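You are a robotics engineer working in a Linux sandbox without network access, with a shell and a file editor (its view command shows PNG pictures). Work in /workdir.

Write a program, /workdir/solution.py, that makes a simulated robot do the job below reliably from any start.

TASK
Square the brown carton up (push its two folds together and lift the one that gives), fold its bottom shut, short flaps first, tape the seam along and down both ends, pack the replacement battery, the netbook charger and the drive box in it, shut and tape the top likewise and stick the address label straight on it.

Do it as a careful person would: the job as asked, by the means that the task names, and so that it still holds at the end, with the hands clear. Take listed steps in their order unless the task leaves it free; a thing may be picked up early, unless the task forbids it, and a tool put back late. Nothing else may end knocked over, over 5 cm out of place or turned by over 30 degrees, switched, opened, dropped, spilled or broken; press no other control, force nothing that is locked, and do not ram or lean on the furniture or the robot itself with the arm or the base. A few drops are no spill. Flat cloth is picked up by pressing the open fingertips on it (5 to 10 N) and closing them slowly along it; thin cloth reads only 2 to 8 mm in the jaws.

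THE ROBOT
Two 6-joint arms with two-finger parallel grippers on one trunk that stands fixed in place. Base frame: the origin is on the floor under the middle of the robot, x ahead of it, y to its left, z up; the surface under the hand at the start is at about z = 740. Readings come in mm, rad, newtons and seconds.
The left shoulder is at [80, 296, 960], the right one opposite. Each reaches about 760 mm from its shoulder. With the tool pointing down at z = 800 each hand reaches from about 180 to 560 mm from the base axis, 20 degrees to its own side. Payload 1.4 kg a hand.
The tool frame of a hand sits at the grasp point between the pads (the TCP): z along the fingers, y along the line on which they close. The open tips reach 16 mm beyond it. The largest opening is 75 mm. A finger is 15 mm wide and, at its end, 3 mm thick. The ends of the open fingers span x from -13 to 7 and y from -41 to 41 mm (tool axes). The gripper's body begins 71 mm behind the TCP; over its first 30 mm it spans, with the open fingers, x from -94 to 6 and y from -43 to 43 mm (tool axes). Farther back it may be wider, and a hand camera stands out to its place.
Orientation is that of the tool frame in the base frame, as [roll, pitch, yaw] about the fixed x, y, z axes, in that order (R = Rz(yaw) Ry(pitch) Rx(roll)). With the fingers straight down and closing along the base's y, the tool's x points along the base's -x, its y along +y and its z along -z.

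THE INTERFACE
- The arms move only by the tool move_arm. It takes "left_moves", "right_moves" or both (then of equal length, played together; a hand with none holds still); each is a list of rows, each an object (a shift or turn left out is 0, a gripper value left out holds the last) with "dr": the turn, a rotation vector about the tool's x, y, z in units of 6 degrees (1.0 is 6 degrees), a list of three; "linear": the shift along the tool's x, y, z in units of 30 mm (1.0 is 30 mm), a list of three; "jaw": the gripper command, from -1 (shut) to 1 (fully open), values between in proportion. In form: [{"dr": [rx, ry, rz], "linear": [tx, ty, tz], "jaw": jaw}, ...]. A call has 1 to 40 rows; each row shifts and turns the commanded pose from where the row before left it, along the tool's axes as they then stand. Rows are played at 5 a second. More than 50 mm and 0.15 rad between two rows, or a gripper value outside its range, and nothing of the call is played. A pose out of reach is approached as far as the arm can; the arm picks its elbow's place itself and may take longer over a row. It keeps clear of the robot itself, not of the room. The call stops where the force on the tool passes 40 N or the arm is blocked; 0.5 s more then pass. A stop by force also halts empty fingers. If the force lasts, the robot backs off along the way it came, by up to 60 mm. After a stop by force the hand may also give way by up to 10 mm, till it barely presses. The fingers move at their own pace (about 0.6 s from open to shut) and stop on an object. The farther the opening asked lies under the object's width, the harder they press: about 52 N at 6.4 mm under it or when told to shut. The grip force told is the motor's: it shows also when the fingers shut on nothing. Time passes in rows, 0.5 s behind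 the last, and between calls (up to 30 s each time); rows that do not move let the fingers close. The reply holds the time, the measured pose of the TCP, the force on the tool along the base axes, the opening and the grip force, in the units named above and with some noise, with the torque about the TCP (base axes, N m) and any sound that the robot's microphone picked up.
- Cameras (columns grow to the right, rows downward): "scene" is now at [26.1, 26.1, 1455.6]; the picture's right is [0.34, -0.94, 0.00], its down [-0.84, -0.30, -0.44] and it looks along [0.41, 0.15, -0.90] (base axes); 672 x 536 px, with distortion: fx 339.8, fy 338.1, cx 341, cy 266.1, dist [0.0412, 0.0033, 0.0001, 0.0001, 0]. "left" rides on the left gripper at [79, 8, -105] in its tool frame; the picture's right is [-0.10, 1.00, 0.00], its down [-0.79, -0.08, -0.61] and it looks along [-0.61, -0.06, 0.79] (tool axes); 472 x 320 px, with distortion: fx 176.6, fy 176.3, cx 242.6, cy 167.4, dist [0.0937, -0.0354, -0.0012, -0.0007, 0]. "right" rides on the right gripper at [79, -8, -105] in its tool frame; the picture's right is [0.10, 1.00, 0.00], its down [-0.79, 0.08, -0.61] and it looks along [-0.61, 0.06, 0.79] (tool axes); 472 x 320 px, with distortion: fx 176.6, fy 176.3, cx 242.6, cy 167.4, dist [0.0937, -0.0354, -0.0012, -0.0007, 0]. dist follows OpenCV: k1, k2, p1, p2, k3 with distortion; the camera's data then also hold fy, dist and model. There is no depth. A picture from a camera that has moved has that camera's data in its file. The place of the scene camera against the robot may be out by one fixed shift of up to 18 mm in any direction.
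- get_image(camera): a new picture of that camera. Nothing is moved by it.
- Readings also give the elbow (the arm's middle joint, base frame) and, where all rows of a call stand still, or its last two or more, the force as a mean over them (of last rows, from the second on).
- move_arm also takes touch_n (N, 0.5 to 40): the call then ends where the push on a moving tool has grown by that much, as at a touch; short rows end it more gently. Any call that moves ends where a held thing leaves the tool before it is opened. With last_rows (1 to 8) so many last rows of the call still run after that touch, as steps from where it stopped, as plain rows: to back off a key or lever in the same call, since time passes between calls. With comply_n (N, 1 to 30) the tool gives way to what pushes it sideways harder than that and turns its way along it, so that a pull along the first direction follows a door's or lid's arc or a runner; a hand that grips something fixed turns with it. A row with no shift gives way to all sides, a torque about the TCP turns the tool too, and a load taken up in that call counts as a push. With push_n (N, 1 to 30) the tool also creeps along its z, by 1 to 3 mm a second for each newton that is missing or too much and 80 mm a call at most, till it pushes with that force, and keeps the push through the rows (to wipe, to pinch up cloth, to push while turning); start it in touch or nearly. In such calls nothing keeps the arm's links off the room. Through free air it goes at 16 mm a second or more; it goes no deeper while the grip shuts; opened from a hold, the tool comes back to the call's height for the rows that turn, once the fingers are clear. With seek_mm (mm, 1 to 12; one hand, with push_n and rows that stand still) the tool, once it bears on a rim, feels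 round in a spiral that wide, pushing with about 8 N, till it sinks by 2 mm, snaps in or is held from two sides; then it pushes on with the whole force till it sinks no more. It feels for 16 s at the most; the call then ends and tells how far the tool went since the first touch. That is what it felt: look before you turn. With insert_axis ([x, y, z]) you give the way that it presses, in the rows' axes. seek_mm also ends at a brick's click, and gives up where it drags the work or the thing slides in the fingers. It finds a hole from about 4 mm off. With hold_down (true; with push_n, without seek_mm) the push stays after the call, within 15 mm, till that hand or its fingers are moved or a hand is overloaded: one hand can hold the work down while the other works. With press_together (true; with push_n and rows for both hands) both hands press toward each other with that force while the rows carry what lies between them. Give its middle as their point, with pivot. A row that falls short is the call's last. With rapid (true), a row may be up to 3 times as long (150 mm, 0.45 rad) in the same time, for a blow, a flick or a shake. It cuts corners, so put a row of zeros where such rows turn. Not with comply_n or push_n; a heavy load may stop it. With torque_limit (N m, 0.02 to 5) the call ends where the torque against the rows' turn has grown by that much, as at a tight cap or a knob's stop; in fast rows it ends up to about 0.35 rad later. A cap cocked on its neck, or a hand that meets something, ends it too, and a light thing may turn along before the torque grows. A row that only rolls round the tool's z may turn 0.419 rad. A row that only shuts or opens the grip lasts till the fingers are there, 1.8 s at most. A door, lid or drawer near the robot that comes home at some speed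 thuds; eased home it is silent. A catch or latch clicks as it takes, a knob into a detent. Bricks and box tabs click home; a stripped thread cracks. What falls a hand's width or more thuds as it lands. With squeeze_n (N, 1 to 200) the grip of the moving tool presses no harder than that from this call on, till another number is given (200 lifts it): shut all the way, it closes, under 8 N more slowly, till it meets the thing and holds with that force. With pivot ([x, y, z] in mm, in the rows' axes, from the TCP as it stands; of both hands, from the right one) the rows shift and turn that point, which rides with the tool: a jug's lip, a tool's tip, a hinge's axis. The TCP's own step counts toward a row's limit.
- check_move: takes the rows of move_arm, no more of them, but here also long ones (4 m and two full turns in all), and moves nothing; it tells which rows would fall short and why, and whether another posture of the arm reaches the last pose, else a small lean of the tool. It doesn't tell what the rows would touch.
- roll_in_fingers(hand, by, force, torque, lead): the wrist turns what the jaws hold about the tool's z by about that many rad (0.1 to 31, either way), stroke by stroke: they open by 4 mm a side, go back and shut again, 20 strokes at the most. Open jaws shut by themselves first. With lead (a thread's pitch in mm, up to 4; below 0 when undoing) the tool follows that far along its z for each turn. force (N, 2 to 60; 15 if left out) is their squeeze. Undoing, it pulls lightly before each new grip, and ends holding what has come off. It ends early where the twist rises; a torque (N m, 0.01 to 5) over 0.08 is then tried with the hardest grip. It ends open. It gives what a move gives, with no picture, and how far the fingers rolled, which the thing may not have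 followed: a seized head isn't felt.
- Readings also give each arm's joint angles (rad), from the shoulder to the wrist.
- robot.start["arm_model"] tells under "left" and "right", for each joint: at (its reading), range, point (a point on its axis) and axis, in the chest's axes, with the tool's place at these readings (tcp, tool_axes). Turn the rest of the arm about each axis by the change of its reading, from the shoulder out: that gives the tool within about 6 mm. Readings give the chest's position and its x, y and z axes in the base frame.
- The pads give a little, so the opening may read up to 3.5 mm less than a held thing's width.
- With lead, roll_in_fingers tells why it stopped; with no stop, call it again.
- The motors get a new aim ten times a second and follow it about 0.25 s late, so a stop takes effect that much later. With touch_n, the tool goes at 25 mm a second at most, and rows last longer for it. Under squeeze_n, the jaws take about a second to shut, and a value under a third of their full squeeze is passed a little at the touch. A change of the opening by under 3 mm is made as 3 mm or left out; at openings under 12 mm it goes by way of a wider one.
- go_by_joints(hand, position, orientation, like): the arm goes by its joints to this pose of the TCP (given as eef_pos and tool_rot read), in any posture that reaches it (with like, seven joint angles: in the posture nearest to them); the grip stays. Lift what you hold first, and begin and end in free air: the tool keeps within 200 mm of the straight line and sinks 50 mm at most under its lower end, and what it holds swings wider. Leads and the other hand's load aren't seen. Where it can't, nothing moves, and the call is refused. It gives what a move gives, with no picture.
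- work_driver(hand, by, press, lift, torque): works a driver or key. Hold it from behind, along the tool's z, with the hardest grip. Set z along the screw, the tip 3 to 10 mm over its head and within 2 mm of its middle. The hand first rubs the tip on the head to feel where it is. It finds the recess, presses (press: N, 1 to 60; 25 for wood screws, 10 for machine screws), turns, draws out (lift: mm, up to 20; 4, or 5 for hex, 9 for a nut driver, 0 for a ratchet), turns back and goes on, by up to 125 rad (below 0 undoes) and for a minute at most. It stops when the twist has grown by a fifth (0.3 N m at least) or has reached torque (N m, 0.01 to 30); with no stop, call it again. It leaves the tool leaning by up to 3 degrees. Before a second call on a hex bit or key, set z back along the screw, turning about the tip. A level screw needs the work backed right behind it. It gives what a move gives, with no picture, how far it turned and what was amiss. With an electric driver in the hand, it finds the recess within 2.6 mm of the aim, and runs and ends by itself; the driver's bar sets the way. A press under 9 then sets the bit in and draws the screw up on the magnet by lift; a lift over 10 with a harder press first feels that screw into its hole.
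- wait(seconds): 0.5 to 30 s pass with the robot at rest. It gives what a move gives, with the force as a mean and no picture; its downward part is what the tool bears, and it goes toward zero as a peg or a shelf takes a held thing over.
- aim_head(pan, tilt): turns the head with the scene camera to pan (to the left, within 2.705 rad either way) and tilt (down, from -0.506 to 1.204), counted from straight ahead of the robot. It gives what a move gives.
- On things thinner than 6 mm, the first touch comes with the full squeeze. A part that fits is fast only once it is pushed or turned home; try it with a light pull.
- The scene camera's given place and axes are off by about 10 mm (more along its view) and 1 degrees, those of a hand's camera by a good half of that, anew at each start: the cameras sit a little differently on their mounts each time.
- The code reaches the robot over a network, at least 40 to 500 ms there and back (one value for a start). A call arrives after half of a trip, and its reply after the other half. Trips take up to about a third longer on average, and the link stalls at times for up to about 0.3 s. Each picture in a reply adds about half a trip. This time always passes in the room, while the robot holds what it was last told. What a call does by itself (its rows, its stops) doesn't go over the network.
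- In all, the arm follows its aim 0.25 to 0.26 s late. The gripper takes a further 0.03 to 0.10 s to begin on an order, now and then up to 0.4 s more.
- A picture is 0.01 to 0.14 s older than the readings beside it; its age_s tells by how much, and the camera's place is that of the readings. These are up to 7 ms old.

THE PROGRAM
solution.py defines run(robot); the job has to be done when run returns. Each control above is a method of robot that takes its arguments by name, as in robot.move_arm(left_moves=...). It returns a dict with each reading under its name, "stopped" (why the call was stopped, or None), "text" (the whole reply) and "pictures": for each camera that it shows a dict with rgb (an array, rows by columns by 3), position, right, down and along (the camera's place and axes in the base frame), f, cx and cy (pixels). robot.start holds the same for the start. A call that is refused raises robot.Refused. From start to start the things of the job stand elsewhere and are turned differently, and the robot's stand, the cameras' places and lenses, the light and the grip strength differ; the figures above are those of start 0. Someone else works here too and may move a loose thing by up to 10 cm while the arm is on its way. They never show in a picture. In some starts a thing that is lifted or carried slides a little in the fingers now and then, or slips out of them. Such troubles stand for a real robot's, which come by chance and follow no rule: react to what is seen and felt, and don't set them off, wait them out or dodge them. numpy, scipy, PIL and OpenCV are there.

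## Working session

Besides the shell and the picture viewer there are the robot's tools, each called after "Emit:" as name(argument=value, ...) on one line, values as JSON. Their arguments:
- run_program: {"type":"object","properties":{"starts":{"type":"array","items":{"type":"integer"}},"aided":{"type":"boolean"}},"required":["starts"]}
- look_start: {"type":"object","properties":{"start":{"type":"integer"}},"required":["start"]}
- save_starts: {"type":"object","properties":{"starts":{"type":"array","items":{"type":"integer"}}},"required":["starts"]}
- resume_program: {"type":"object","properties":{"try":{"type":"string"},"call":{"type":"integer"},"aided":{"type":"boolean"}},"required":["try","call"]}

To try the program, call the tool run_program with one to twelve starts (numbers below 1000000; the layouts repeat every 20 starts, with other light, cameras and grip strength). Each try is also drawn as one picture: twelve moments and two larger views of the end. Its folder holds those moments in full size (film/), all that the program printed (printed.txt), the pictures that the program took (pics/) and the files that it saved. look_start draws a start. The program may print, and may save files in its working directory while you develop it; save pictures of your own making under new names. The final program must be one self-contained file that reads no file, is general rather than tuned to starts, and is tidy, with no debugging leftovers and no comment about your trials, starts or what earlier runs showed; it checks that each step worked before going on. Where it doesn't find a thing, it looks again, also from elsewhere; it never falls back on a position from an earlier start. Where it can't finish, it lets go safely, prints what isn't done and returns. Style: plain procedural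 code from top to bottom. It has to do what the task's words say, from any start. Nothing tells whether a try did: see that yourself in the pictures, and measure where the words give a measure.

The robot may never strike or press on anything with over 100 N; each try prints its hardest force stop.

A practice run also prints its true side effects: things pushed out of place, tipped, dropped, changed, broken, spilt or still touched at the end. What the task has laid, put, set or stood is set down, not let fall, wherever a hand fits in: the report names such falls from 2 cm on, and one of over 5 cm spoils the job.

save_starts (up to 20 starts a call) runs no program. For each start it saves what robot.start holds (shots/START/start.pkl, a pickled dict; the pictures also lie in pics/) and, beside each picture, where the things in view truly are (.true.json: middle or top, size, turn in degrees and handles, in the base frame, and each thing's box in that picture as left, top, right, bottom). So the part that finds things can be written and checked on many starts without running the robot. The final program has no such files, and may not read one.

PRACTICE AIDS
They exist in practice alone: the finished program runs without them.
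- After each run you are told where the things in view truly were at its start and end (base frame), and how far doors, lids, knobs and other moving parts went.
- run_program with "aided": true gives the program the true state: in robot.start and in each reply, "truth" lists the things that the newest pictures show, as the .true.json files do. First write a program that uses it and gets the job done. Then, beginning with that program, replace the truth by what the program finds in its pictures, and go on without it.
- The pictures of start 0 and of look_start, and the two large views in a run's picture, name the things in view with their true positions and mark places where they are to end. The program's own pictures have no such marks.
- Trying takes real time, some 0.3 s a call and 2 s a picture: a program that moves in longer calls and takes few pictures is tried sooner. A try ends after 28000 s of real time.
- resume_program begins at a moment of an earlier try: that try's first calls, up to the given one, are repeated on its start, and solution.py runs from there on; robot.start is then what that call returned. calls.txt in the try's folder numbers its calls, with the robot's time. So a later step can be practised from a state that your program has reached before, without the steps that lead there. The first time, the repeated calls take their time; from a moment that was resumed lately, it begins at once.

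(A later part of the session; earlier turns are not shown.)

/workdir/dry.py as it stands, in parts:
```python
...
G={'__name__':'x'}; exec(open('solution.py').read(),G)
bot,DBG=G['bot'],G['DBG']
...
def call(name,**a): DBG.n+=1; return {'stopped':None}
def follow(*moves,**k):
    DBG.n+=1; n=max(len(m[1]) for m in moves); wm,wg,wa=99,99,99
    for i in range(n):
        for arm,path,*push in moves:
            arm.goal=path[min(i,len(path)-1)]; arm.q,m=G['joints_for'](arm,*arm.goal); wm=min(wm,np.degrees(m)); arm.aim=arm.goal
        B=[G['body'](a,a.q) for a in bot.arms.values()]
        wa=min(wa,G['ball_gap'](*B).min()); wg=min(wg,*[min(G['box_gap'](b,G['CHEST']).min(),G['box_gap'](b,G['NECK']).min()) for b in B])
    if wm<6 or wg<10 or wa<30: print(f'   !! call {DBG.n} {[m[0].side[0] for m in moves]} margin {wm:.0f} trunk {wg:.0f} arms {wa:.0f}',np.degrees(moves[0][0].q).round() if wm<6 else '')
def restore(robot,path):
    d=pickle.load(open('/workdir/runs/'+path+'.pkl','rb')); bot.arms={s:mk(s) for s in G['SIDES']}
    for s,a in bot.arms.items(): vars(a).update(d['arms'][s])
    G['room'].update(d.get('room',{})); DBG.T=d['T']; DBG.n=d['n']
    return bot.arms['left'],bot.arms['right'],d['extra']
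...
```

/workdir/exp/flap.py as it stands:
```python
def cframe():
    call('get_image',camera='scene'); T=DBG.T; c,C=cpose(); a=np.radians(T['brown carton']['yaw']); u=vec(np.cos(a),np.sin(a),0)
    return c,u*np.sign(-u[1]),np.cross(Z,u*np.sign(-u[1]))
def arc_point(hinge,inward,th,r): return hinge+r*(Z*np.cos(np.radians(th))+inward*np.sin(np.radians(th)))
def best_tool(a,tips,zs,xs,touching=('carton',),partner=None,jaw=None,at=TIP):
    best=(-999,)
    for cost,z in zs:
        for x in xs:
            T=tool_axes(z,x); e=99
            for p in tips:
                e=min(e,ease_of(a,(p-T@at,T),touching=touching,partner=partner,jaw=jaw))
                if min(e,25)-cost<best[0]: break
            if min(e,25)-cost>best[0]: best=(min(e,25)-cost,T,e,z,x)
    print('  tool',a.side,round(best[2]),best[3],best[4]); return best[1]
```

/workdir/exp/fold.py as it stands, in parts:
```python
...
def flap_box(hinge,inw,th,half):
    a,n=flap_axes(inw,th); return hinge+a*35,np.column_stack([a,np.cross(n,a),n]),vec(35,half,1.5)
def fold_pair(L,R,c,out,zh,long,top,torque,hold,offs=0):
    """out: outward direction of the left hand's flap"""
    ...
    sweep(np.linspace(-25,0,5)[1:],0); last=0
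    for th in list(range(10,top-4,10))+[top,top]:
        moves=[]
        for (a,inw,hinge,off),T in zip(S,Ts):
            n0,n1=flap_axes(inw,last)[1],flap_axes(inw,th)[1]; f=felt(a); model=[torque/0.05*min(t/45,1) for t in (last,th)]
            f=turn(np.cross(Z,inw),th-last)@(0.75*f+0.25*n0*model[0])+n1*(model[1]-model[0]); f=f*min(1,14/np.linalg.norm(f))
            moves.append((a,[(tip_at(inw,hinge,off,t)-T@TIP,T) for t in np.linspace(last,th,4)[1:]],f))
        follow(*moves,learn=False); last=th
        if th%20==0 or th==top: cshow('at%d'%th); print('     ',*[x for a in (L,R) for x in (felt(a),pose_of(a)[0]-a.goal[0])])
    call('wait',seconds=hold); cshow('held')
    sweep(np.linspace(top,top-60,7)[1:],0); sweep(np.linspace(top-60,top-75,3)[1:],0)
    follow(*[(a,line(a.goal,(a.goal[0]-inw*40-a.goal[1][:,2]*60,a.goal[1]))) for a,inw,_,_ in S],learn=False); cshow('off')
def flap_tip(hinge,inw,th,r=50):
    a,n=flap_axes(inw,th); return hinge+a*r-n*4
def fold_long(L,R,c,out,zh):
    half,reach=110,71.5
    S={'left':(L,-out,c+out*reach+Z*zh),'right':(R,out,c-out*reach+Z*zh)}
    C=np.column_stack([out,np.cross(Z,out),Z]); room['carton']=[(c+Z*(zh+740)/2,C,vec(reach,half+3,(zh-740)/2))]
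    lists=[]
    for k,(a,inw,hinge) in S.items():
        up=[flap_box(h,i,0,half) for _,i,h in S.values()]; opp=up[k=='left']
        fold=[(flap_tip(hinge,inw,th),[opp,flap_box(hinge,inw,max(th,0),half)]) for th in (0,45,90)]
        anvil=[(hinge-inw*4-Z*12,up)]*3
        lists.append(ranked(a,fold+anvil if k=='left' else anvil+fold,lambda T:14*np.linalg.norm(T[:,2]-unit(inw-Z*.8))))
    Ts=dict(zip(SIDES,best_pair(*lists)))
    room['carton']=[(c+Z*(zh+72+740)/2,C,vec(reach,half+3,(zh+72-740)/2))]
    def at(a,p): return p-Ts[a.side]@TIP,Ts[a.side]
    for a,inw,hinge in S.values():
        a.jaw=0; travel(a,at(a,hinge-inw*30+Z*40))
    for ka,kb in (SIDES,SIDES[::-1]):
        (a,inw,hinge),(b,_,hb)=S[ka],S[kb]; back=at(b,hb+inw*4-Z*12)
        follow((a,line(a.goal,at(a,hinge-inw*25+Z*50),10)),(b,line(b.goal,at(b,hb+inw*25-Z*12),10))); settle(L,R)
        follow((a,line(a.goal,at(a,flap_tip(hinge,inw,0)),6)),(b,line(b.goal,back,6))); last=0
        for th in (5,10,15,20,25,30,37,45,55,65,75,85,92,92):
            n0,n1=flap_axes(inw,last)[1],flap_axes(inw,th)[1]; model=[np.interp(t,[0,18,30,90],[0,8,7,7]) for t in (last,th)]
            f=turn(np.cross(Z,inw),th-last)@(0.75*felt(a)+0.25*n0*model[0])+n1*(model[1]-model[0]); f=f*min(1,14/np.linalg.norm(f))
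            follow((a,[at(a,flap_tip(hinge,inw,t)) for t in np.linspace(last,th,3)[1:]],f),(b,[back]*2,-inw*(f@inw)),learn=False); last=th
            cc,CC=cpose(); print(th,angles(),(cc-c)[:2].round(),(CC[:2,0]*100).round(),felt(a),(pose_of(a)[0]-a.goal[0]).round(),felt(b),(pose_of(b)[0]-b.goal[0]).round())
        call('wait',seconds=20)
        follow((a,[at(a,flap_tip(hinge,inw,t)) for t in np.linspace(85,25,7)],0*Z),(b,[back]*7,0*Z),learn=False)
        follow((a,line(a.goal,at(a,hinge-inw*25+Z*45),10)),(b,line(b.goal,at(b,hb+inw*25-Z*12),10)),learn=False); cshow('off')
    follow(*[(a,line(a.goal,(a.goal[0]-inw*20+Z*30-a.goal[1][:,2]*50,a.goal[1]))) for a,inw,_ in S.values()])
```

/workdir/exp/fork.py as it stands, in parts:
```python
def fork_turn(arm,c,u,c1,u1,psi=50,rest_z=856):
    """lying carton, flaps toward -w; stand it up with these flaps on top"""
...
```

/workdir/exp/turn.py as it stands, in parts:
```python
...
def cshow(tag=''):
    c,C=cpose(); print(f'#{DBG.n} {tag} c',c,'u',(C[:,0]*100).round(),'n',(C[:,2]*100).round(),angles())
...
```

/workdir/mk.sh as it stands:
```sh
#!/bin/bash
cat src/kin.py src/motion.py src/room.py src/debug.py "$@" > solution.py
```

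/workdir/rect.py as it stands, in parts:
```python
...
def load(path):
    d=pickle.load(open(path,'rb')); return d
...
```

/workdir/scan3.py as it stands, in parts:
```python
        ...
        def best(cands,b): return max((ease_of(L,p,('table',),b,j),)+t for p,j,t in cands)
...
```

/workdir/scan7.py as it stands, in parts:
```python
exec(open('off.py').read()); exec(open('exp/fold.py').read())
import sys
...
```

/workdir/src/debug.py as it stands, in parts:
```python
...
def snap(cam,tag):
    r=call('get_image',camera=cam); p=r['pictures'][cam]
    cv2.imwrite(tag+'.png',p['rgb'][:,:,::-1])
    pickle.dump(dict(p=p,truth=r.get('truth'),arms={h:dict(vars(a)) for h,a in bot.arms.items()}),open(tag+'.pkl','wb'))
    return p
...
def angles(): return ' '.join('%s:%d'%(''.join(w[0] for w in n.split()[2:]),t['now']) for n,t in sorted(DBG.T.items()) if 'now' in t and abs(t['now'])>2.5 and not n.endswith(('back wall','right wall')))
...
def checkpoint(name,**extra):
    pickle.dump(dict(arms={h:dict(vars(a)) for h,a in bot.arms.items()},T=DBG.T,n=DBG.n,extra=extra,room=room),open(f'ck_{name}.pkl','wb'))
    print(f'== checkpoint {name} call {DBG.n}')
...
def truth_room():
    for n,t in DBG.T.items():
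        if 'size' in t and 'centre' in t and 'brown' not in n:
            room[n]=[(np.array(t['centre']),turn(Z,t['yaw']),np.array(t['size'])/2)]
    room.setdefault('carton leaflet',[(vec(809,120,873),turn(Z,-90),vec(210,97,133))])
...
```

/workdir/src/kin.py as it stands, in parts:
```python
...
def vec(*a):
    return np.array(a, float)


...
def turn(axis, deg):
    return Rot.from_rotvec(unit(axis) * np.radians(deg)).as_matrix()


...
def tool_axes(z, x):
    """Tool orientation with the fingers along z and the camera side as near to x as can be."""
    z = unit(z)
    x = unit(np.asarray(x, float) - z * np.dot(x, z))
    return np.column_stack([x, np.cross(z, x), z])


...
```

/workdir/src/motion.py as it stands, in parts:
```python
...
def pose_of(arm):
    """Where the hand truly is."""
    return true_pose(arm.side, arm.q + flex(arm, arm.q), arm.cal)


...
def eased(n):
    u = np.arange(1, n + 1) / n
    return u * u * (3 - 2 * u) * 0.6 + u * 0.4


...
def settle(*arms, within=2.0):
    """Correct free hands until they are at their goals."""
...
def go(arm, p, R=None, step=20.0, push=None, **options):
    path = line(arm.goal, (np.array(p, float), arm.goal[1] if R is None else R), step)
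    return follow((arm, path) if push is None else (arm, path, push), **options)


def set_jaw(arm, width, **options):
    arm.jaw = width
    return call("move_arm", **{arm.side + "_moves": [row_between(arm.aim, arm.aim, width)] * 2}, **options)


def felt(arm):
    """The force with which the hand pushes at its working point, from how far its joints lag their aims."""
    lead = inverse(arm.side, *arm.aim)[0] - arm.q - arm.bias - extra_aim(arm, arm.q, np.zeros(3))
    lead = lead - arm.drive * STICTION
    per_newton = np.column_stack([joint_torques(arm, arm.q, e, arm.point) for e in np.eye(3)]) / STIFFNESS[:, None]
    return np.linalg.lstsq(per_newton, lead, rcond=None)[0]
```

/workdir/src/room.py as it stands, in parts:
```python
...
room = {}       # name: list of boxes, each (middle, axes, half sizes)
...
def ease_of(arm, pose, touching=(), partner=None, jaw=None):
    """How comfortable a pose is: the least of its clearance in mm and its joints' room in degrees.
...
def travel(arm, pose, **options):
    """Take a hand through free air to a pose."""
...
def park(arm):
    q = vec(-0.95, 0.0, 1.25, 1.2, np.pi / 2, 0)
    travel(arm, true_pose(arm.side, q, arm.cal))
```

```bash
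cd /workdir && cat lay.py | head -30; python3 - <<'E'
import json,glob,numpy as np
for s in range(20):
    T={}
    for f in glob.glob(f'shots/{s}/pics/*.true.json'):
        d=json.load(open(f)); d=d if isinstance(d,list) else d.get('things',d)
        for t in d: T[t['name']]=t
    def g(n):
        t=T.get(n); return '%4d,%4d,%4d'%(t['centre'][0],t['centre'][1],t.get('yaw',0)) if t else '      -       '
    print('%2d'%s,'C',g('brown carton'),'G',g('red tape gun'),'L',g('address label'),'B',g('replacement battery'),'N',g('netbook charger'),'D',g('drive box'),'F',g('carton leaflet'))
E
```

```text
import json,glob,pickle,numpy as np,cv2
def things(s):
    T={}
    for f in sorted(glob.glob(f'shots/{s}/pics/*.true.json')):
        for t in json.load(open(f))['things']: T[t['name']]=t
    return T
def rect(c,sx,sy,yaw):
    a=np.radians(yaw); u=np.array([np.cos(a),np.sin(a)]); v=np.array([-u[1],u[0]])
    return np.array([c[:2]+i*u*sx/2+j*v*sy/2 for i,j in((1,1),(1,-1),(-1,-1),(-1,1))])
def shapes(s):
    T=things(s); S={}
    for n,t in T.items():
        if 'size' not in t or 'centre' not in t: continue
        c=np.array(t['centre']); a=np.radians(t['yaw']); u=np.array([np.cos(a),np.sin(a),0])
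        if n=='brown carton': S[n]=rect(c+u*70,360,233,t['yaw'])
        else: S[n]=rect(c,t['size'][0],t['size'][1],t['yaw'])
    return T,S
if __name__=='__main__':
    k=.22; tiles=[]
    for s in range(20):
        T,S=shapes(s); im=np.full((int(800*k),int(1250*k),3),255,np.uint8)
        px=lambda p:np.int32(np.round(np.c_[(550-p[:,1])*k,(850-p[:,0])*k]))
        for x in range(100,900,100): cv2.polylines(im,[px(np.array([[x,550],[x,-700]]))],0,(230,230,230))
        for y in range(-600,600,100): cv2.polylines(im,[px(np.array([[0,y],[900,y]]))],0,(230,230,230) if y else (170,170,170))
        for n,p in S.items():
            col={'brown carton':(30,100,160),'red tape gun':(0,0,255),'drive box':(255,0,0),'label feeder':(0,140,0),'address label':(0,200,0)}.get(n,(0,0,0) if n in('replacement battery','netbook charger') else (200,0,200))
            cv2.polylines(im,[px(p)],1,col,1)
        cv2.putText(im,str(s),(2,12),0,.45,(0,0,0)); im[-1]=im[:,-1]=0; tiles.append(im)
    cv2.imwrite('tmp/m.png',np.vstack([np.hstack(tiles[i:i+5]) for i in range(0,20,5)]))
 0 C  264,  34, -82 G  401,-272,  11 L  607, -85,-101 B  210, 329,  90 N  510, 138, -58 D  352, 397, 164 F  701, 211, -87
 1 C  499,  41, -82 G       -        L  715,-131, -69 B  592, 375, 123 N  398, 332, -49 D  472, 218,  -6 F       -       
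 2 C  312, -74, -90 G       -        L  514,-215, -71 B  327, 268, -34 N  259, 147, 160 D  487, 159, 113 F  708,  96, -90
 3 C  420, -30, -90 G  464,-406,  10 L  650,-190, -90 B  490, 289, -27 N  488, 151,  -9 D  614,  28, 123 F       -       
 4 C  258, -77, -65 G       -        L  578,-246, -94 B  287, 257,-142 N  301, 116,-121 D  479, 121, -20 F  709,  70, -90
 5 C  390,  -6,-105 G  469,-430,  -4 L  544,-154,-105 B  387, 358, 150 N  255, 175, 107 D  561, 193,  71 F       -       
 6 C  403,-139, -86 G  488,-522,  16 L  612,-298,-111 B  514, 214,-147 N  635, -60, -18 D  589,  70,  74 F       -       
 7 C  362,-119, -90 G  493,-474,  17 L  672,-232,-109 B  343, 239,  -1 N  376,  96,-121 D  497,  57,  52 F  725,  79, -91
 8 C       -        G  395,-389,  19 L  574,-155,-109 B  404, 261,   4 N  545, 170,  39 D  316, 173, -10 F  709, 170, -90
 9 C  289, -14, -73 G  494,-459,   4 L  616,-285, -80 B  461, 287,  60 N  324, 166,-153 D  512, -49,  77 F       -       
10 C  390,  67, -78 G  541,-311, -10 L  601, -10, -78 B  450, 335, -80 N  314, 295, 126 D  581, 272,-164 F       -       
11 C  479,-156, -94 G  517,-503,   7 L  663,-297, -96 B  404, 262, -84 N  456,  55, -30 D  546, 187, 164 F       -       
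12 C  286,  38,-103 G  364,-343,  -2 L  524,-120,-107 B  292, 344, 177 N  341, 240,-108 D  503,  83,  93 F       -       
13 C  249, 105, -74 G  460,-357,   2 L  506,-178, -98 B  371, 323, 168 N  498,  48, 109 D  516, 206, 175 F       -       
14 C  320,  70, -90 G  364,-306,  10 L  550, -90, -90 B  511, 298,-144 N  235, 308, 162 D  510, 169,-165 F       -       
15 C  450, -11, -76 G  438,-338,  11 L  698,-142, -93 B  418, 206,-160 N  306, 412, -66 D  632,  93,  71 F       -       
16 C  353, -77, -89 G       -        L  652,-252,-109 B  551, 205,-134 N  356, 208, -80 D  559,-105,-162 F       -       
17 C  370, -80, -90 G  414,-456,  10 L  600,-240, -90 B  327, 221, 169 N  532,-115, 102 D  537, 171, 152 F       -       
18 C  379,-128, -85 G       -        L  668,-279,-112 B  358, 147, 107 N  515,  52,-170 D  621, -40, -24 F       -       
19 C  392,-122, -81 G  431,-497,  11 L  567,-260, -86 B  401, 237, -82 N  274, 152, 131 D  547,  57, 140 F       -       
```

```bash
cd /workdir && cat exp/e27.py; cat > exp/e33.py <<'E'
def run(robot):
    L,R,_=restore(robot,'015_start3/ck_c'); call('get_image',camera='scene'); truth_room()
    c,u,w=cframe(); room['carton']=[(c,np.column_stack([u,w,Z]),vec(113,116,73))]
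    park(L)
    fork_turn(R,c,u,vec(430,-30,0),turn(Z,-50)@X,rest_z=864); checkpoint('a')
    c,u,w=cframe(); c[2]=0
    fold_pair(L,R,c,-u,898,False,148,0.28,15); checkpoint('b')
    c,u,w=cframe(); c[2]=0
    fold_long(L,R,c,w,902); snap('scene','s1'); checkpoint('c')
E
python3 - <<'E'
s=open('exp/fold.py').read()
s=s.replace("""        if th%20==0 or th==top: cshow('at%d'%th); print('     ',*[x for a in (L,R) for x in (felt(a),pose_of(a)[0]-a.goal[0])])
""","""        print(th,angles(),*[x for a in (L,R) for x in (felt(a),(pose_of(a)[0]-a.goal[0]).round())])
""")
open('exp/fold.py','w').write(s)
E
./mk.sh exp/turn.py exp/flap.py exp/fork.py exp/fold.py exp/e33.py && time python3 dry.py | grep -v "\[0. 0. 0.\]" | head
```

```text
def run(robot):
    L,R,_=restore(robot,'015_start3/ck_c'); call('get_image',camera='scene'); truth_room(); cshow('start')
    c,C=cpose(); u=unit(C[:,0]*vec(1,1,0))
    fork_turn(R,c,u,vec(420,-40,0),-Y)
    park(R); snap('scene','s1'); cshow('end'); checkpoint('a')
(np.float64(-72.47384506510355), 0, 1)
   !! call 41 ['r'] margin -3 trunk 73 arms 99 [ 56.  -3. 133.  19. 116. -52.]
0.0
   !! call 45 ['r'] margin -22 trunk 79 arms 99 [ 41.  60.  14. 100.  88. -89.]
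0.0
   !! call 46 ['r'] margin -22 trunk 72 arms 99 [ 41.  64.  14.  97.  88. -89.]
   !! call 48 ['r'] margin -28 trunk 73 arms 99 [ 41.  57.  14. 103.  88. -89.]
  pair [(30, 29, array([-0., -5., -9.]), array([ 0.,  9., -5.])), (20, 16, array([ 3.,  4., -9.]), array([-8., -4., -4.]))] 60
   !! call 50 ['l'] margin 20 trunk 85 arms -34 
   !! call 51 ['r'] margin -15 trunk 88 arms -20 [  3.  25.  80.  57.  63. -22.]Traceback (most recent call last):
  File "/workdir/dry.py", line 22, in <module>
    G['run'](None)
    ~~~~~~~~^^^^^^
  File "<string>", line 707, in run
  File "<string>", line 681, in fold_long
  File "<string>", line 631, in best_pair
IndexError: tuple index out of range

real	0m3.292s
user	0m3.325s
sys	0m0.065s
```

```bash
cd /workdir && python3 - <<'E'
s=open('dry.py').read()
s=s.replace("G['run'](None)","""_cf=G.get('cframe')
G['cframe']=lambda:(DBG.plan[0].copy(),DBG.plan[1],np.cross(G['Z'],DBG.plan[1])) if hasattr(DBG,'plan') else _cf()
G['run'](None)""")
open('dry.py','w').write(s)
s=open('exp/e33.py').read()
s=s.replace("park(L)\n","park(R)\n").replace("fork_turn(R,c,u,vec(430,-30,0),turn(Z,-50)@X,rest_z=864); checkpoint('a')","DBG.plan=vec(420,-20,0),turn(Z,-50)@X; fork_turn(L,c,u,*DBG.plan,rest_z=864); checkpoint('a')")
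open('exp/e33.py','w').write(s)
E
./mk.sh exp/turn.py exp/flap.py exp/fork.py exp/fold.py exp/e33.py && time python3 dry.py | grep -v "\[0. 0. 0.\]" | head
```

```text
   !! call 40 ['r'] margin -4 trunk 99 arms 99 [-54.  -0.  72.  68.  90.  -0.]
(np.float64(13.031692185711933), 30, -1)
0.0
0.0
  pair [(30, 29, array([ 3., -4., -9.]), array([-4.,  8., -5.])), (19, 12, array([  2.,   1., -10.]), array([-10.,   0.,  -2.]))] 48
  pair [(30, 22, array([-2., -9., -5.]), array([ 1.,  5., -9.])), (30, 28, array([ 5.,  5., -7.]), array([-6.,  8.,  0.]))] 101
   !! call 112 ['l', 'r'] margin -3 trunk 85 arms 99 [  8.  60.  31.  93.  29. -94.]
real	0m3.482s
user	0m3.573s
sys	0m0.054s
```

```bash
cd /workdir && sed -i 's/vec(420,-20,0),turn(Z,-50)@X/vec(410,-20,0),turn(Z,-60)@X/' exp/e33.py; sed -i 's/a.goal\[0\]-inw\*20+Z\*30-a.goal\[1\]\[:,2\]\*50/a.goal[0]-a.goal[1][:,2]*60/' exp/fold.py; ./mk.sh exp/turn.py exp/flap.py exp/fork.py exp/fold.py exp/e33.py && time python3 dry.py | grep -v "\[0. 0. 0.\]" | head
```

```text
   !! call 40 ['r'] margin -4 trunk 99 arms 99 [-54.  -0.  72.  68.  90.  -0.]
(np.float64(13.031692185711933), 30, -1)
0.0
0.0
  pair [(30, 30, array([ 3., -4., -9.]), array([-4.,  8., -5.])), (22, 18, array([ 0.,  5., -9.]), array([-0., -9., -5.]))] 43
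  pair [(24, 14, array([-2., -9., -5.]), array([-8.,  4., -4.])), (30, 28, array([ 5.,  5., -7.]), array([-6.,  8.,  0.]))] 101Traceback (most recent call last):
  File "/workdir/dry.py", line 24, in <module>
    G['run'](None)
    ~~~~~~~~^^^^^^
  File "<string>", line 707, in run
  File "<string>", line 685, in fold_long
  File "<string>", line 435, in travel
x.Trouble: the left arm finds no free way

real	0m3.404s
user	0m3.538s
sys	0m0.037s
```

```bash
cd /workdir && python3 - <<'E'
s=open('exp/fold.py').read()
s=s.replace("fold=[(flap_tip(hinge,inw,th),[opp,flap_box(hinge,inw,max(th,0),half)]) for th in (0,45,90)]","fold=[(flap_tip(hinge,inw,th),[opp,flap_box(hinge,inw,max(th,0),half)]) for th in (-20,0,90)]")
s=s.replace("travel(a,at(a,hinge-inw*30+Z*40))","travel(a,at(a,flap_tip(hinge,inw,-20)))").replace("at(a,hinge-inw*25+Z*50)","at(a,flap_tip(hinge,inw,-20))").replace("at(a,hinge-inw*25+Z*45)","at(a,flap_tip(hinge,inw,-20))").replace("hb+inw*25-Z*12","hb+inw*18-Z*12")
open('exp/fold.py','w').write(s)
E
./mk.sh exp/turn.py exp/flap.py exp/fork.py exp/fold.py exp/e33.py && time python3 dry.py | grep -v "\[0. 0. 0.\]" | head
```

```text
   !! call 40 ['r'] margin -4 trunk 99 arms 99 [-54.  -0.  72.  68.  90.  -0.]
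(np.float64(13.031692185711933), 30, -1)
0.0
0.0
  pair [(30, 30, array([ 3., -4., -9.]), array([-4.,  8., -5.])), (22, 18, array([ 0.,  5., -9.]), array([-0., -9., -5.]))] 43
  pair [(23, 13, array([-2., -9., -5.]), array([ 1.,  5., -9.])), (30, 28, array([ 5.,  5., -7.]), array([-6.,  8.,  0.]))] 100
real	0m3.738s
user	0m3.789s
sys	0m0.058s
```

Emit:
resume_program(try="015_start3", call=37, aided=true)

```text
start 3: the program ran to its end; ended at 288 s after 98 calls; force stops 0; side effects: none; picture: runs/039_start3/film.png
truly, at the start (base frame, mm): brown carton middle [420.0, -30.0, 742.0], turned -90.0 degrees; replacement battery middle [490.0, 289.0, 749.0], turned -27.0 degrees; brown carton inside top [380.0, -30.0, 813.0], turned -90.0 degrees; netbook charger middle [488.0, 151.0, 754.0], turned -9.0 degrees; drive box middle [614.0, 28.0, 751.0], turned 123.0 degrees; address label middle [650.0, -190.0, 815.0], turned -90.0 degrees; brown carton back bottom flap middle [339.0, -170.0, 751.0], turned to 0.0 degrees (shut 90.0, open 0.0); brown carton front bottom flap middle [339.0, -30.0, 742.0], turned to 0.0 degrees (shut 90.0, open 0.0); brown carton back wall middle [420.0, -170.0, 751.0], turned to 178.0 degrees (shut 90.0, open 0.0); brown carton left bottom flap middle [343.0, 10.0, 748.0], turned to 0.0 degrees (shut 90.0, open 0.0); brown carton left wall middle [420.0, 10.0, 748.0], turned to 2.0 degrees (shut 90.0, open 0.0); brown carton back top flap middle [501.0, -170.0, 751.0], turned to 0.0 degrees (shut 90.0, open 0.0); brown carton front top flap middle [501.0, -30.0, 742.0], turned to 0.0 degrees (shut 90.0, open 0.0); brown carton left top flap middle [497.0, 10.0, 748.0], turned to 0.0 degrees (shut 90.0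, open 0.0); red tape gun middle [464.0, -406.0, 769.0], turned 10.0 degrees; label feeder middle [676.0, -190.0, 777.0], turned -90.0 degrees
truly, at the end (base frame, mm): brown carton middle [319.0, -135.0, 742.0], turned -57.0 degrees; replacement battery middle [490.0, 289.0, 749.0], turned -27.0 degrees; brown carton inside top [286.0, -157.0, 813.0], turned -57.0 degrees; netbook charger middle [488.0, 151.0, 754.0], turned -9.0 degrees; address label middle [650.0, -190.0, 815.0], turned -90.0 degrees; brown carton back top flap middle [423.0, -146.0, 869.0], turned to -0.5 degrees (shut 90.0, open 0.0); brown carton back bottom flap middle [288.0, -234.0, 878.0], turned to -15.0 degrees (shut 90.0, open 0.0); brown carton left top flap middle [342.0, -28.0, 806.0], turned to 1.4 degrees (shut 90.0, open 0.0); brown carton back wall middle [355.0, -190.0, 869.0], turned to 118.1 degrees (shut 90.0, open 0.0); brown carton left wall middle [276.0, -69.0, 806.0], turned to 61.9 degrees (shut 90.0, open 0.0); brown carton front top flap middle [388.0, -91.0, 742.0], turned to 0.8 degrees (shut 90.0, open 0.0); brown carton left bottom flap middle [211.0, -111.0, 806.0], turned to -0.1 degrees (shut 90.0, open 0.0); brown carton right bottom flap middle [333.0, -299.0, 804.0], turned to 0.0 degrees (shut 90.0, open 0.0); brown carton front bottom flap middle [251.0, -179.0, 743.0], turned to 1.3 degrees (shut 90.0, open 0.0); label feeder middle [676.0, -190.0, 777.0], turned -90.0 degrees; red tape gun middle [464.0, -406.0, 769.0], turned 10.0 degrees
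truly, parts that move: brown carton back bottom flap turns from 90 (shut) to 0 (open) degrees: 0 at the start, -34.5 to 0.4 on the way, -15 at the end; brown carton front bottom flap turns from 90 (shut) to 0 (open) degrees: 0 at the start, 0 to 3.2 on the way, 1.3 at the end; brown carton back wall turns from 90 (shut) to 0 (open) degrees: 178 at the start, 54.3 to 178 on the way, 118.1 at the end; brown carton left bottom flap turns from 90 (shut) to 0 (open) degrees: 0 at the start, -0.1 to 0 on the way, -0.1 at the end; brown carton left wall turns from 90 (shut) to 0 (open) degrees: 2 at the start, 2 to 125.7 on the way, 61.9 at the end; brown carton back top flap turns from 90 (shut) to 0 (open) degrees: 0 at the start, -1.1 to 0 on the way, -0.5 at the end; brown carton front top flap turns from 90 (shut) to 0 (open) degrees: 0 at the start, 0 to 8.9 on the way, 0.8 at the end; brown carton left top flap turns from 90 (shut) to 0 (open) degrees: 0 at the start, 0 to 1.4 on the way, 1.4 at the end
[ 18. -28.] [ 48. -75.] [ 0.3 -1.  -0.5] [-3. -1. -2.] [-0.1 -0.2  0.6] [3. 1. 2.]
37 bbf:-15 lw:61 [ 18. -28.] [ 48. -75.] [ 0.1 -0.4 -0.4] [-5. -1. -5.] [ 3.6  3.9 -4.8] [4. 3. 8.]
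45 bbf:-15 lw:61 [ 18. -28.] [ 48. -75.] [ 0.3 -0.4 -0.1] [-6.  0. -8.] [0.5 0.3 0.2] [2. 2. 2.]
55 bbf:-15 lw:61 [ 18. -28.] [ 48. -75.] [ 0.3 -0.5 -0.1] [-4.  1. -8.] [ 0.1 -0.3  0.4] [2. 2. 2.]
65 bbf:-15 lw:61 [ 18. -28.] [ 48. -75.] [0.1 0.2 0.2] [ -4.   2. -10.] [-0.3 -0.5  1. ] [2. 1. 1.]
75 bbf:-15 lw:61 [ 18. -28.] [ 48. -75.] [ 0. -1. -1.] [-1.  2. -4.] [ 2.3  2.7 -4. ] [2. 0. 5.]
85 bbf:-15 lw:61 [ 18. -28.] [ 48. -75.] [ 0.3 -2.4 -2.7] [-2.  2. -1.] [ 1.   0.8 -1.1] [ 1. -0.  1.]
92 bbf:-15 lw:61 [ 18. -28.] [ 48. -75.] [ 0.3 -1.9 -2.6] [-1.  2. -6.] [ 0.5 -0.1  0.1] [-1.  1.  0.]
92 bbf:-15 lw:61 [ 18. -28.] [ 48. -75.] [-0.2 -1.8 -2.6] [ 2.  2. -5.] [ 0.2 -0.1  0.1] [1. 0. 1.]
#110 off c [ 337.  -162.5  805.5] u [ 48. -75. -46.] n [84. 54. -0.] bbf:-15 lw:61
5 bbf:-15 lw:61 [ 18. -28.] [ 48. -75.] [-0.3 -0.4  0.9] [8. 3. 5.] [-0.2 -2.3 -0. ] [-8. -2.  2.]
10 bbf:-15 lw:61 [ 18. -28.] [ 48. -75.] [ 0. -0. -0.] [11.  3.  9.] [-0.5 -2.2 -0.1] [-7. -2.  2.]
15 bbf:-15 lw:61 [ 18. -28.] [ 48. -75.] [-1.1 -1.1  1.7] [10.  4.  6.] [-1.1 -2.3  0.3] [-9. -2.  1.]
20 bbf:-15 lw:61 [ 18. -28.] [ 48. -75.] [ 0.1 -0.1 -0. ] [8. 3. 7.] [-0.4 -1.2 -0.2] [-7. -0.  2.]
25 bbf:-15 lw:61 [ 18. -28.] [ 48. -75.] [-0.1 -0.  -0.2] [5. 2. 4.] [-0.3 -0.9 -0.1] [-6. -1.  1.]
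30 bbf:-15 lw:61 [ 18. -28.] [ 48. -75.] [ 0.6  0.3 -0.8] [2. 1. 2.] [-0.1 -0.9 -0.2] [-5. -1.  3.]
37 bbf:-15 lw:61 [ 18. -28.] [ 48. -75.] [ 0.8  0.3 -1.1] [2. 0. 1.] [-0.7 -1.1 -0.1] [-5. -2.  3.]
45 bbf:-15 lw:61 [ 18. -28.] [ 48. -75.] [ 0.6  0.3 -1.2] [ 3. -2. -0.] [-0.7 -1.2 -0.3] [-4. -2.  3.]
55 bbf:-15 lw:61 [ 18. -28.] [ 48. -75.] [ 0.5  0.6 -1.4] [-0. -2. -3.] [-0.3 -1.1 -0.3] [-5. -2.  3.]
65 bbf:-15 lw:61 [ 18. -28.] [ 48. -75.] [ 0.7  0.4 -1.3] [-5. -2. -6.] [-0.1 -0.9 -0.3] [-5. -2.  3.]
75 bbf:-15 lw:61 [ 18. -28.] [ 48. -75.] [ 1.1  0.3 -2.1] [-4. -2. -5.] [ 0.1 -0.8 -0.2] [-5. -1.  3.]
85 bbf:-15 lw:61 [ 18. -28.] [ 48. -75.] [ 0.4  0.1 -1. ] [ -8.  -6. -10.] [ 0.2 -0.8 -0.2] [-4. -1.  3.]
92 bbf:-15 lw:61 [ 18. -28.] [ 48. -75.] [ 0.9  0.4 -1.6] [-7. -4. -8.] [ 0.4 -0.8 -0.2] [-3. -0.  2.]
92 bbf:-15 lw:61 [ 18. -28.] [ 48. -75.] [ 2.5  1.8 -4.5] [-7. -3. -5.] [-0.1 -1.  -0.1] [-3. -0.  2.]
#133 off c [ 337.  -162.5  805.5] u [ 48. -75. -46.] n [84. 54. -0.] bbf:-15 lw:61
== checkpoint c call 135
```

```bash
cd /workdir && head -14 runs/039_start3/printed.txt | cut -c1-220
```

```text
(np.float64(13.031692185711933), 30, -1)
#47 fork c [451.5 -73.5 813.5] u [ 20. -98.   4.] n [98. 20. -0.] lw:91
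#49 closed c [465.5 -70.  815.5] u [ 15. -99.  -1.] n [99. 15. -5.] bbf:-16 lw:89 rtf:3
21.3
#51 up c [450.5 -67.  833. ] u [ 20. -98.   2.] n [ 96.  19. -21.] bbf:-34 lw:90 rtf:3
#52 hang c [469.5 -34.5 868.5] u [ 79. -47.  38.] n [ 55.  29. -78.] bbf:-34 lw:124
3.1
#54 down c [487. -32. 865.] u [ 86. -43.  28.] n [ 41.  25. -88.] bbf:-20 ftf:8 lw:125
    l p [484.6  13.2 989.2] err [16.1 -0.6 34.3] [-2.2 -5.7  0.5] F [ 3.7 -1.8 11.9]
#55 open c [502. -54. 873.] u [ 65. -75.  14.] n [ 56.  35. -75.] bbf:-19 lw:102
#56 free c [466.  -39.  870.5] u [ 63. -76.  17.] n [ 62.  36. -70.] bbf:-22 ftf:2 lw:103
== checkpoint a call 56
  pair [(30, 30, array([ 3., -4., -9.]), array([-4.,  8., -5.])), (14, 7, array([ 3.,  4., -9.]), array([-8., -4., -4.]))] 70
10 bbf:-20 lw:90 [ 1.  -1.  -0.5] [-1. -2.  1.] [-1.1  0.1  1.2] [-3.  6. -3.]
```

```bash
cd /workdir
cat >> exp/fold.py <<'E'
def drag_by_flap(a,c,inw,zh,c1,deg):
    p=c-inw*71.5+Z*(zh+48); M=turn(Z,deg); p1=c1+M@(p-c); best=(-999,)
    for s in (1,-1):
        for k in (-.5,-.25,0,.25,.5):
            T=tool_axes(-Z+np.cross(Z,inw)*k,s*np.cross(Z,inw)); e=min(ease_of(a,P,touching=('carton',),jaw=30) for P in ((p,T),(p+Z*50,T),(p1,M@T),(p1+Z*50,M@T)))
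            if e>best[0]: best=(e,T)
    T=best[1]; a.jaw=40; travel(a,(p+Z*50,T)); settle(a); go(a,p,step=8); settle(a); set_jaw(a,0,squeeze_n=20); print('pinch',best[0],a.width)
    follow((a,[(c+(c1-c)*k+turn(Z,deg*k)@(p-c)+Z*2,turn(Z,deg*k)@T) for k in eased(14)])); settle(a); set_jaw(a,40); go(a,p1+Z*55,step=10); cshow('dragged')
E
cat > exp/e33.py <<'E'
def run(robot):
    L,R,_=restore(robot,'036_start3/ck_a')
    c,u,w=cframe(); c[2]=0; room['carton']=[(c+Z*856,np.column_stack([u,w,Z]),vec(113,73,116))]
    DBG.plan=vec(425,-20,0),turn(Z,-58)@X; park(L)
    drag_by_flap(R,c,w,902,DBG.plan[0],-58-np.degrees(np.arctan2(u[1],u[0])))
    c,u,w=cframe(); c[2]=0; room['carton']=[(c+Z*856,np.column_stack([u,w,Z]),vec(113,73,116))]; park(R); checkpoint('b')
    fold_long(L,R,c,w,902); snap('scene','s1'); checkpoint('c')
E
./mk.sh exp/turn.py exp/flap.py exp/fork.py exp/fold.py exp/e33.py && time python3 dry.py | grep -v "\[0. 0. 0.\]" | head
```

```text
pinch 3.512469051850397 0.0
   !! call 82 ['r'] margin 1 trunk 99 arms 99 [ 33.  27.  65.  87.  61. -89.]
   !! call 83 ['r'] margin 1 trunk 99 arms 99 [-54.  -0.  72.  68.  90.  -0.]
  pair [(27, 15, array([ 1., -7., -7.]), array([-8., -5.,  4.])), (30, 28, array([ 5.,  5., -7.]), array([-6.,  8.,  0.]))] 98
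real	0m2.157s
user	0m2.049s
sys	0m0.102s
```

Emit:
resume_program(try="036_start3", call=74, aided=true)

```text
start 3: the program ran to its end; ended at 312 s after 66 calls; force stops 0; side effects: none; picture: runs/040_start3/film.png
truly, at the start (base frame, mm): brown carton middle [420.0, -30.0, 742.0], turned -90.0 degrees; replacement battery middle [490.0, 289.0, 749.0], turned -27.0 degrees; brown carton inside top [380.0, -30.0, 813.0], turned -90.0 degrees; netbook charger middle [488.0, 151.0, 754.0], turned -9.0 degrees; drive box middle [614.0, 28.0, 751.0], turned 123.0 degrees; address label middle [650.0, -190.0, 815.0], turned -90.0 degrees; brown carton back bottom flap middle [339.0, -170.0, 751.0], turned to 0.0 degrees (shut 90.0, open 0.0); brown carton front bottom flap middle [339.0, -30.0, 742.0], turned to 0.0 degrees (shut 90.0, open 0.0); brown carton back wall middle [420.0, -170.0, 751.0], turned to 178.0 degrees (shut 90.0, open 0.0); brown carton left bottom flap middle [343.0, 10.0, 748.0], turned to 0.0 degrees (shut 90.0, open 0.0); brown carton left wall middle [420.0, 10.0, 748.0], turned to 2.0 degrees (shut 90.0, open 0.0); brown carton back top flap middle [501.0, -170.0, 751.0], turned to 0.0 degrees (shut 90.0, open 0.0); brown carton front top flap middle [501.0, -30.0, 742.0], turned to 0.0 degrees (shut 90.0, open 0.0); brown carton left top flap middle [497.0, 10.0, 748.0], turned to 0.0 degrees (shut 90.0, open 0.0); red tape gun middle [464.0, -406.0, 769.0], turned 10.0 degrees; label feeder middle [676.0, -190.0, 777.0], turned -90.0 degrees
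truly, at the end (base frame, mm): brown carton middle [354.0, -66.0, 856.0], turned -60.0 degrees; replacement battery middle [490.0, 289.0, 749.0], turned -27.0 degrees; brown carton inside top [416.0, -30.0, 896.0], turned -60.0 degrees; netbook charger middle [488.0, 151.0, 754.0], turned -9.0 degrees; drive box middle [614.0, 28.0, 751.0], turned 123.0 degrees; address label middle [650.0, -190.0, 815.0], turned -90.0 degrees; brown carton back bottom flap middle [457.0, -14.0, 924.0], turned to 52.7 degrees (shut 90.0, open 0.0); brown carton back wall middle [482.0, 0.0, 856.0], turned to 92.7 degrees (shut 90.0, open 0.0); brown carton left bottom flap middle [378.0, 32.0, 899.0], turned to 89.4 degrees (shut 90.0, open 0.0); brown carton front bottom flap middle [379.0, -52.0, 923.0], turned to 53.2 degrees (shut 90.0, open 0.0); brown carton left wall middle [362.0, 64.0, 856.0], turned to 87.3 degrees (shut 90.0, open 0.0); brown carton right bottom flap middle [457.0, -98.0, 898.0], turned to 90.5 degrees (shut 90.0, open 0.0); brown carton back top flap middle [481.0, 0.0, 775.0], turned to 2.0 degrees (shut 90.0, open 0.0); brown carton left top flap middle [362.0, 64.0, 779.0], turned to 0.8 degrees (shut 90.0, open 0.0); brown carton right wall middle [474.0, -130.0, 856.0], turned to 87.3 degrees (shut 90.0, open 0.0); brown carton front top flap middle [354.0, -66.0, 775.0], turned to 0.3 degrees (shut 90.0, open 0.0)
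truly, parts that move: brown carton back bottom flap turns from 90 (shut) to 0 (open) degrees: 0 at the start, -1.5 to 90.3 on the way, 52.7 at the end; brown carton front bottom flap turns from 90 (shut) to 0 (open) degrees: 0 at the start, -1.5 to 90.4 on the way, 53.2 at the end; brown carton back wall turns from 90 (shut) to 0 (open) degrees: 178 at the start, 91.1 to 178 on the way, 92.7 at the end; brown carton left bottom flap turns from 90 (shut) to 0 (open) degrees: 0 at the start, 0 to 92 on the way, 89.4 at the end; brown carton left wall turns from 90 (shut) to 0 (open) degrees: 2 at the start, 2 to 88.9 on the way, 87.3 at the end; brown carton back top flap turns from 90 (shut) to 0 (open) degrees: 0 at the start, 0 to 10.3 on the way, 2 at the end; brown carton front top flap turns from 90 (shut) to 0 (open) degrees: 0 at the start, -2.1 to 4.4 on the way, 0.3 at the end; brown carton left top flap turns from 90 (shut) to 0 (open) degrees: 0 at the start, 0 to 0.8 on the way, 0.8 at the end
] [ 48. -88.] [-5.1 -3.2 -5.1] [ 4.  4. -6.] [4.6 2.9 0.2] [-2. -1. -3.]
75 bbf:72 lbf:89 lw:87 rbf:90 [-0.  2.] [ 48. -88.] [-4.  -4.8 -6.5] [6. 5. 0.] [ 4.3  2.7 -0.2] [-2. -1. -2.]
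85 bbf:84 lbf:89 lw:87 rbf:90 [-0.  2.] [ 48. -88.] [-2.9 -4.3 -7.4] [3. 3. 1.] [3.1 1.9 0.6] [-2. -0. -3.]
92 bbf:90 lbf:89 lw:87 rbf:90 [-0.  2.] [ 48. -88.] [-1.7 -3.8 -8. ] [1. 0. 4.] [2.7 1.9 0. ] [-1. -1. -2.]
92 bbf:90 lbf:90 lw:87 rbf:90 [-0.  2.] [ 48. -88.] [-1.4 -3.5 -8. ] [0. 0. 2.] [2.5 1.7 0.1] [-1. -1. -2.]
#116 off c [428. -21. 856.] u [ 49. -87.   0.] n [  -0.   -0. -100.] bbf:53 lbf:89 lw:87 rbf:90
5 bbf:53 fbf:3 lbf:89 lw:87 rbf:90 [-16. -14.] [ 54. -84.] [ 3.1  1.8 -1.7] [2. 2. 6.] [-0.7 -1.5  0.5] [-6. -0. -4.]
10 bbf:53 fbf:5 lbf:89 lw:87 rbf:90 [-14. -12.] [ 56. -83.] [ 5.   3.1 -2.9] [3. 3. 7.] [-3.5 -4.1  0.8] [-4.  3. -6.]
15 bbf:53 fbf:7 lbf:89 lw:88 rbf:90 [-12. -12.] [ 58. -82.] [ 7.1  4.9 -4.9] [4. 2. 8.] [-5.6 -5.5  1.3] [-2.  4. -7.]
20 bbf:53 fbf:9 lbf:89 lw:88 rbf:90 [-10. -10.] [ 58. -81.] [ 8.3  6.2 -6.8] [4. 2. 9.] [-7.3 -6.4  1.6] [ 0.  5. -9.]
25 bbf:53 btf:3 fbf:10 lbf:89 lw:88 rbf:90 [-8. -9.] [ 58. -81.] [ 8.6  7.2 -8.6] [4. 1. 9.] [-7.4 -6.7  1.9] [  2.   7. -10.]
30 bbf:53 btf:6 fbf:12 lbf:89 lw:88 rbf:90 [-4. -7.] [ 58. -81.] [ 8.2  7.2 -9.7] [ 4.  2. 10.] [-8.  -7.2  2.3] [  4.   9. -11.]
37 bbf:53 btf:9 fbf:13 lbf:89 lw:88 rbf:90 [-2. -5.] [ 58. -81.] [  8.4   7.7 -11.5] [ 3.  3. 11.] [-8.3 -7.3  2.9] [  7.  11. -13.]
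45 bbf:53 btf:10 fbf:18 lbf:89 lw:87 rbf:90 [-1. -2.] [ 56. -83.] [  9.5   8.7 -14.4] [-1.  6. 14.] [-8.3 -7.6  3.2] [  8.  12. -15.]
55 bbf:53 btf:10 fbf:20 lbf:89 lw:87 rbf:90 [2. 0.] [ 57. -82.] [  9.7   9.5 -16.4] [-1.  6. 16.] [-8.  -7.4  3.6] [ 11.  14. -16.]
65 bbf:53 btf:10 fbf:51 lbf:89 lw:87 rbf:90 [2. 0.] [ 56. -83.] [  7.5   7.2 -15.6] [ 2.  6. 16.] [-7.7 -7.1  3.8] [ 12.  15. -17.]
75 bbf:52 fbf:90 lbf:92 lw:87 rbf:90 [-14. -12.] [ 46. -89.] [ 1.1 -0.4 -8.1] [ -7.  -1. -16.] [-3.4 -1.3  0.5] [-8. -8.  2.]
85 bbf:52 fbf:90 lbf:92 lw:87 rbf:90 [-14. -12.] [ 46. -89.] [ 1.5  0.7 -8.1] [-7. -4. -8.] [ 1.3  0.3 -0.3] [-4. -2.  1.]
92 bbf:52 btf:4 fbf:90 lbf:92 lw:87 rbf:90 [-10.  -9.] [ 46. -89.] [ 2.4  2.1 -9.2] [-4. -2. -2.] [ 0.3 -0.3 -0.2] [-3. -2.  1.]
92 bbf:52 btf:4 fbf:90 lbf:92 lw:87 rbf:90 [-9. -8.] [ 46. -89.] [ 3.2  2.9 -9.3] [-5. -0. -2.] [-1.5 -0.5  0.2] [-4. -4.  1.]
#138 off c [418. -33. 856.] u [ 46. -89.   0.] n [  -0.   -0. -100.] bbf:52 fbf:53 lbf:89 lw:87 rbf:90
== checkpoint c call 140
```

```bash
cd /workdir && head -18 runs/040_start3/printed.txt | cut -c1-200
```

```text
pinch 3.512469051850397 2.8
#89 dragged c [427.5 -23.5 856. ] u [ 47. -88.   0.] n [  -0.   -0. -100.] lbf:89 lw:87 rbf:90
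== checkpoint b call 91
  pair [(25, 14, array([ 1., -7., -7.]), array([-8., -5.,  4.])), (30, 28, array([ 5.,  5., -7.]), array([-6.,  8.,  0.]))] 97
5 bbf:3 lbf:89 lw:87 rbf:90 [4. 2.] [ 46. -89.] [-2.2 -1.1 -0.9] [ 1. -1.  4.] [1.8 0.6 0.7] [-2. -2. -4.]
10 bbf:7 lbf:89 lw:87 rbf:90 [4. 2.] [ 46. -89.] [-3.9 -2.7 -2.3] [2. 0. 5.] [3.8 2.1 0.7] [-2. -1. -4.]
15 bbf:11 lbf:89 lw:87 rbf:90 [4. 2.] [ 46. -89.] [-5.4 -4.3 -3.9] [2. 0. 5.] [6.1 3.5 0.4] [-3. -2. -4.]
20 bbf:14 lbf:89 lw:87 rbf:90 [4. 2.] [ 46. -89.] [-6.3 -5.6 -5.3] [3. 2. 5.] [6.7 4.1 0.5] [-3. -2. -5.]
25 bbf:20 lbf:89 lw:87 rbf:90 [4. 2.] [ 46. -89.] [-6.1 -5.4 -6. ] [4. 2. 3.] [6.6 3.9 0.4] [-4. -2. -5.]
30 bbf:27 ftf:3 lbf:89 lw:87 rbf:90 [3. 2.] [ 46. -89.] [-5.8 -4.9 -6. ] [5. 3. 1.] [6.3 3.7 0.4] [-4. -2. -5.]
37 bbf:38 ftf:3 lbf:89 lw:87 rbf:90 [3. 1.] [ 46. -89.] [-6.  -4.3 -5.9] [ 5.  2. -1.] [6.1 3.7 0.2] [-3. -2. -4.]
45 bbf:47 ftf:4 lbf:89 lw:87 rbf:90 [2. 2.] [ 46. -89.] [-5.9 -4.2 -6. ] [ 6.  4. -3.] [5.6 3.4 0.3] [-3. -2. -4.]
55 bbf:61 lbf:89 lw:87 rbf:90 [-0.  2.] [ 48. -88.] [-5.5 -3.6 -5.2] [ 4.  5. -9.] [5.3 3.2 0. ] [-3. -1. -3.]
65 bbf:69 lbf:89 lw:87 rbf:90 [-0.  2.] [ 48. -88.] [-5.1 -3.2 -5.1] [ 4.  4. -6.] [4.6 2.9 0.2] [-2. -1. -3.]
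75 bbf:72 lbf:89 lw:87 rbf:90 [-0.  2.] [ 48. -88.] [-4.  -4.8 -6.5] [6. 5. 0.] [ 4.3  2.7 -0.2] [-2. -1. -2.]
85 bbf:84 lbf:89 lw:87 rbf:90 [-0.  2.] [ 48. -88.] [-2.9 -4.3 -7.4] [3. 3. 1.] [3.1 1.9 0.6] [-2. -0. -3.]
92 bbf:90 lbf:89 lw:87 rbf:90 [-0.  2.] [ 48. -88.] [-1.7 -3.8 -8. ] [1. 0. 4.] [2.7 1.9 0. ] [-1. -1. -2.]
92 bbf:90 lbf:90 lw:87 rbf:90 [-0.  2.] [ 48. -88.] [-1.4 -3.5 -8. ] [0. 0. 2.] [2.5 1.7 0.1] [-1. -1. -2.]
```

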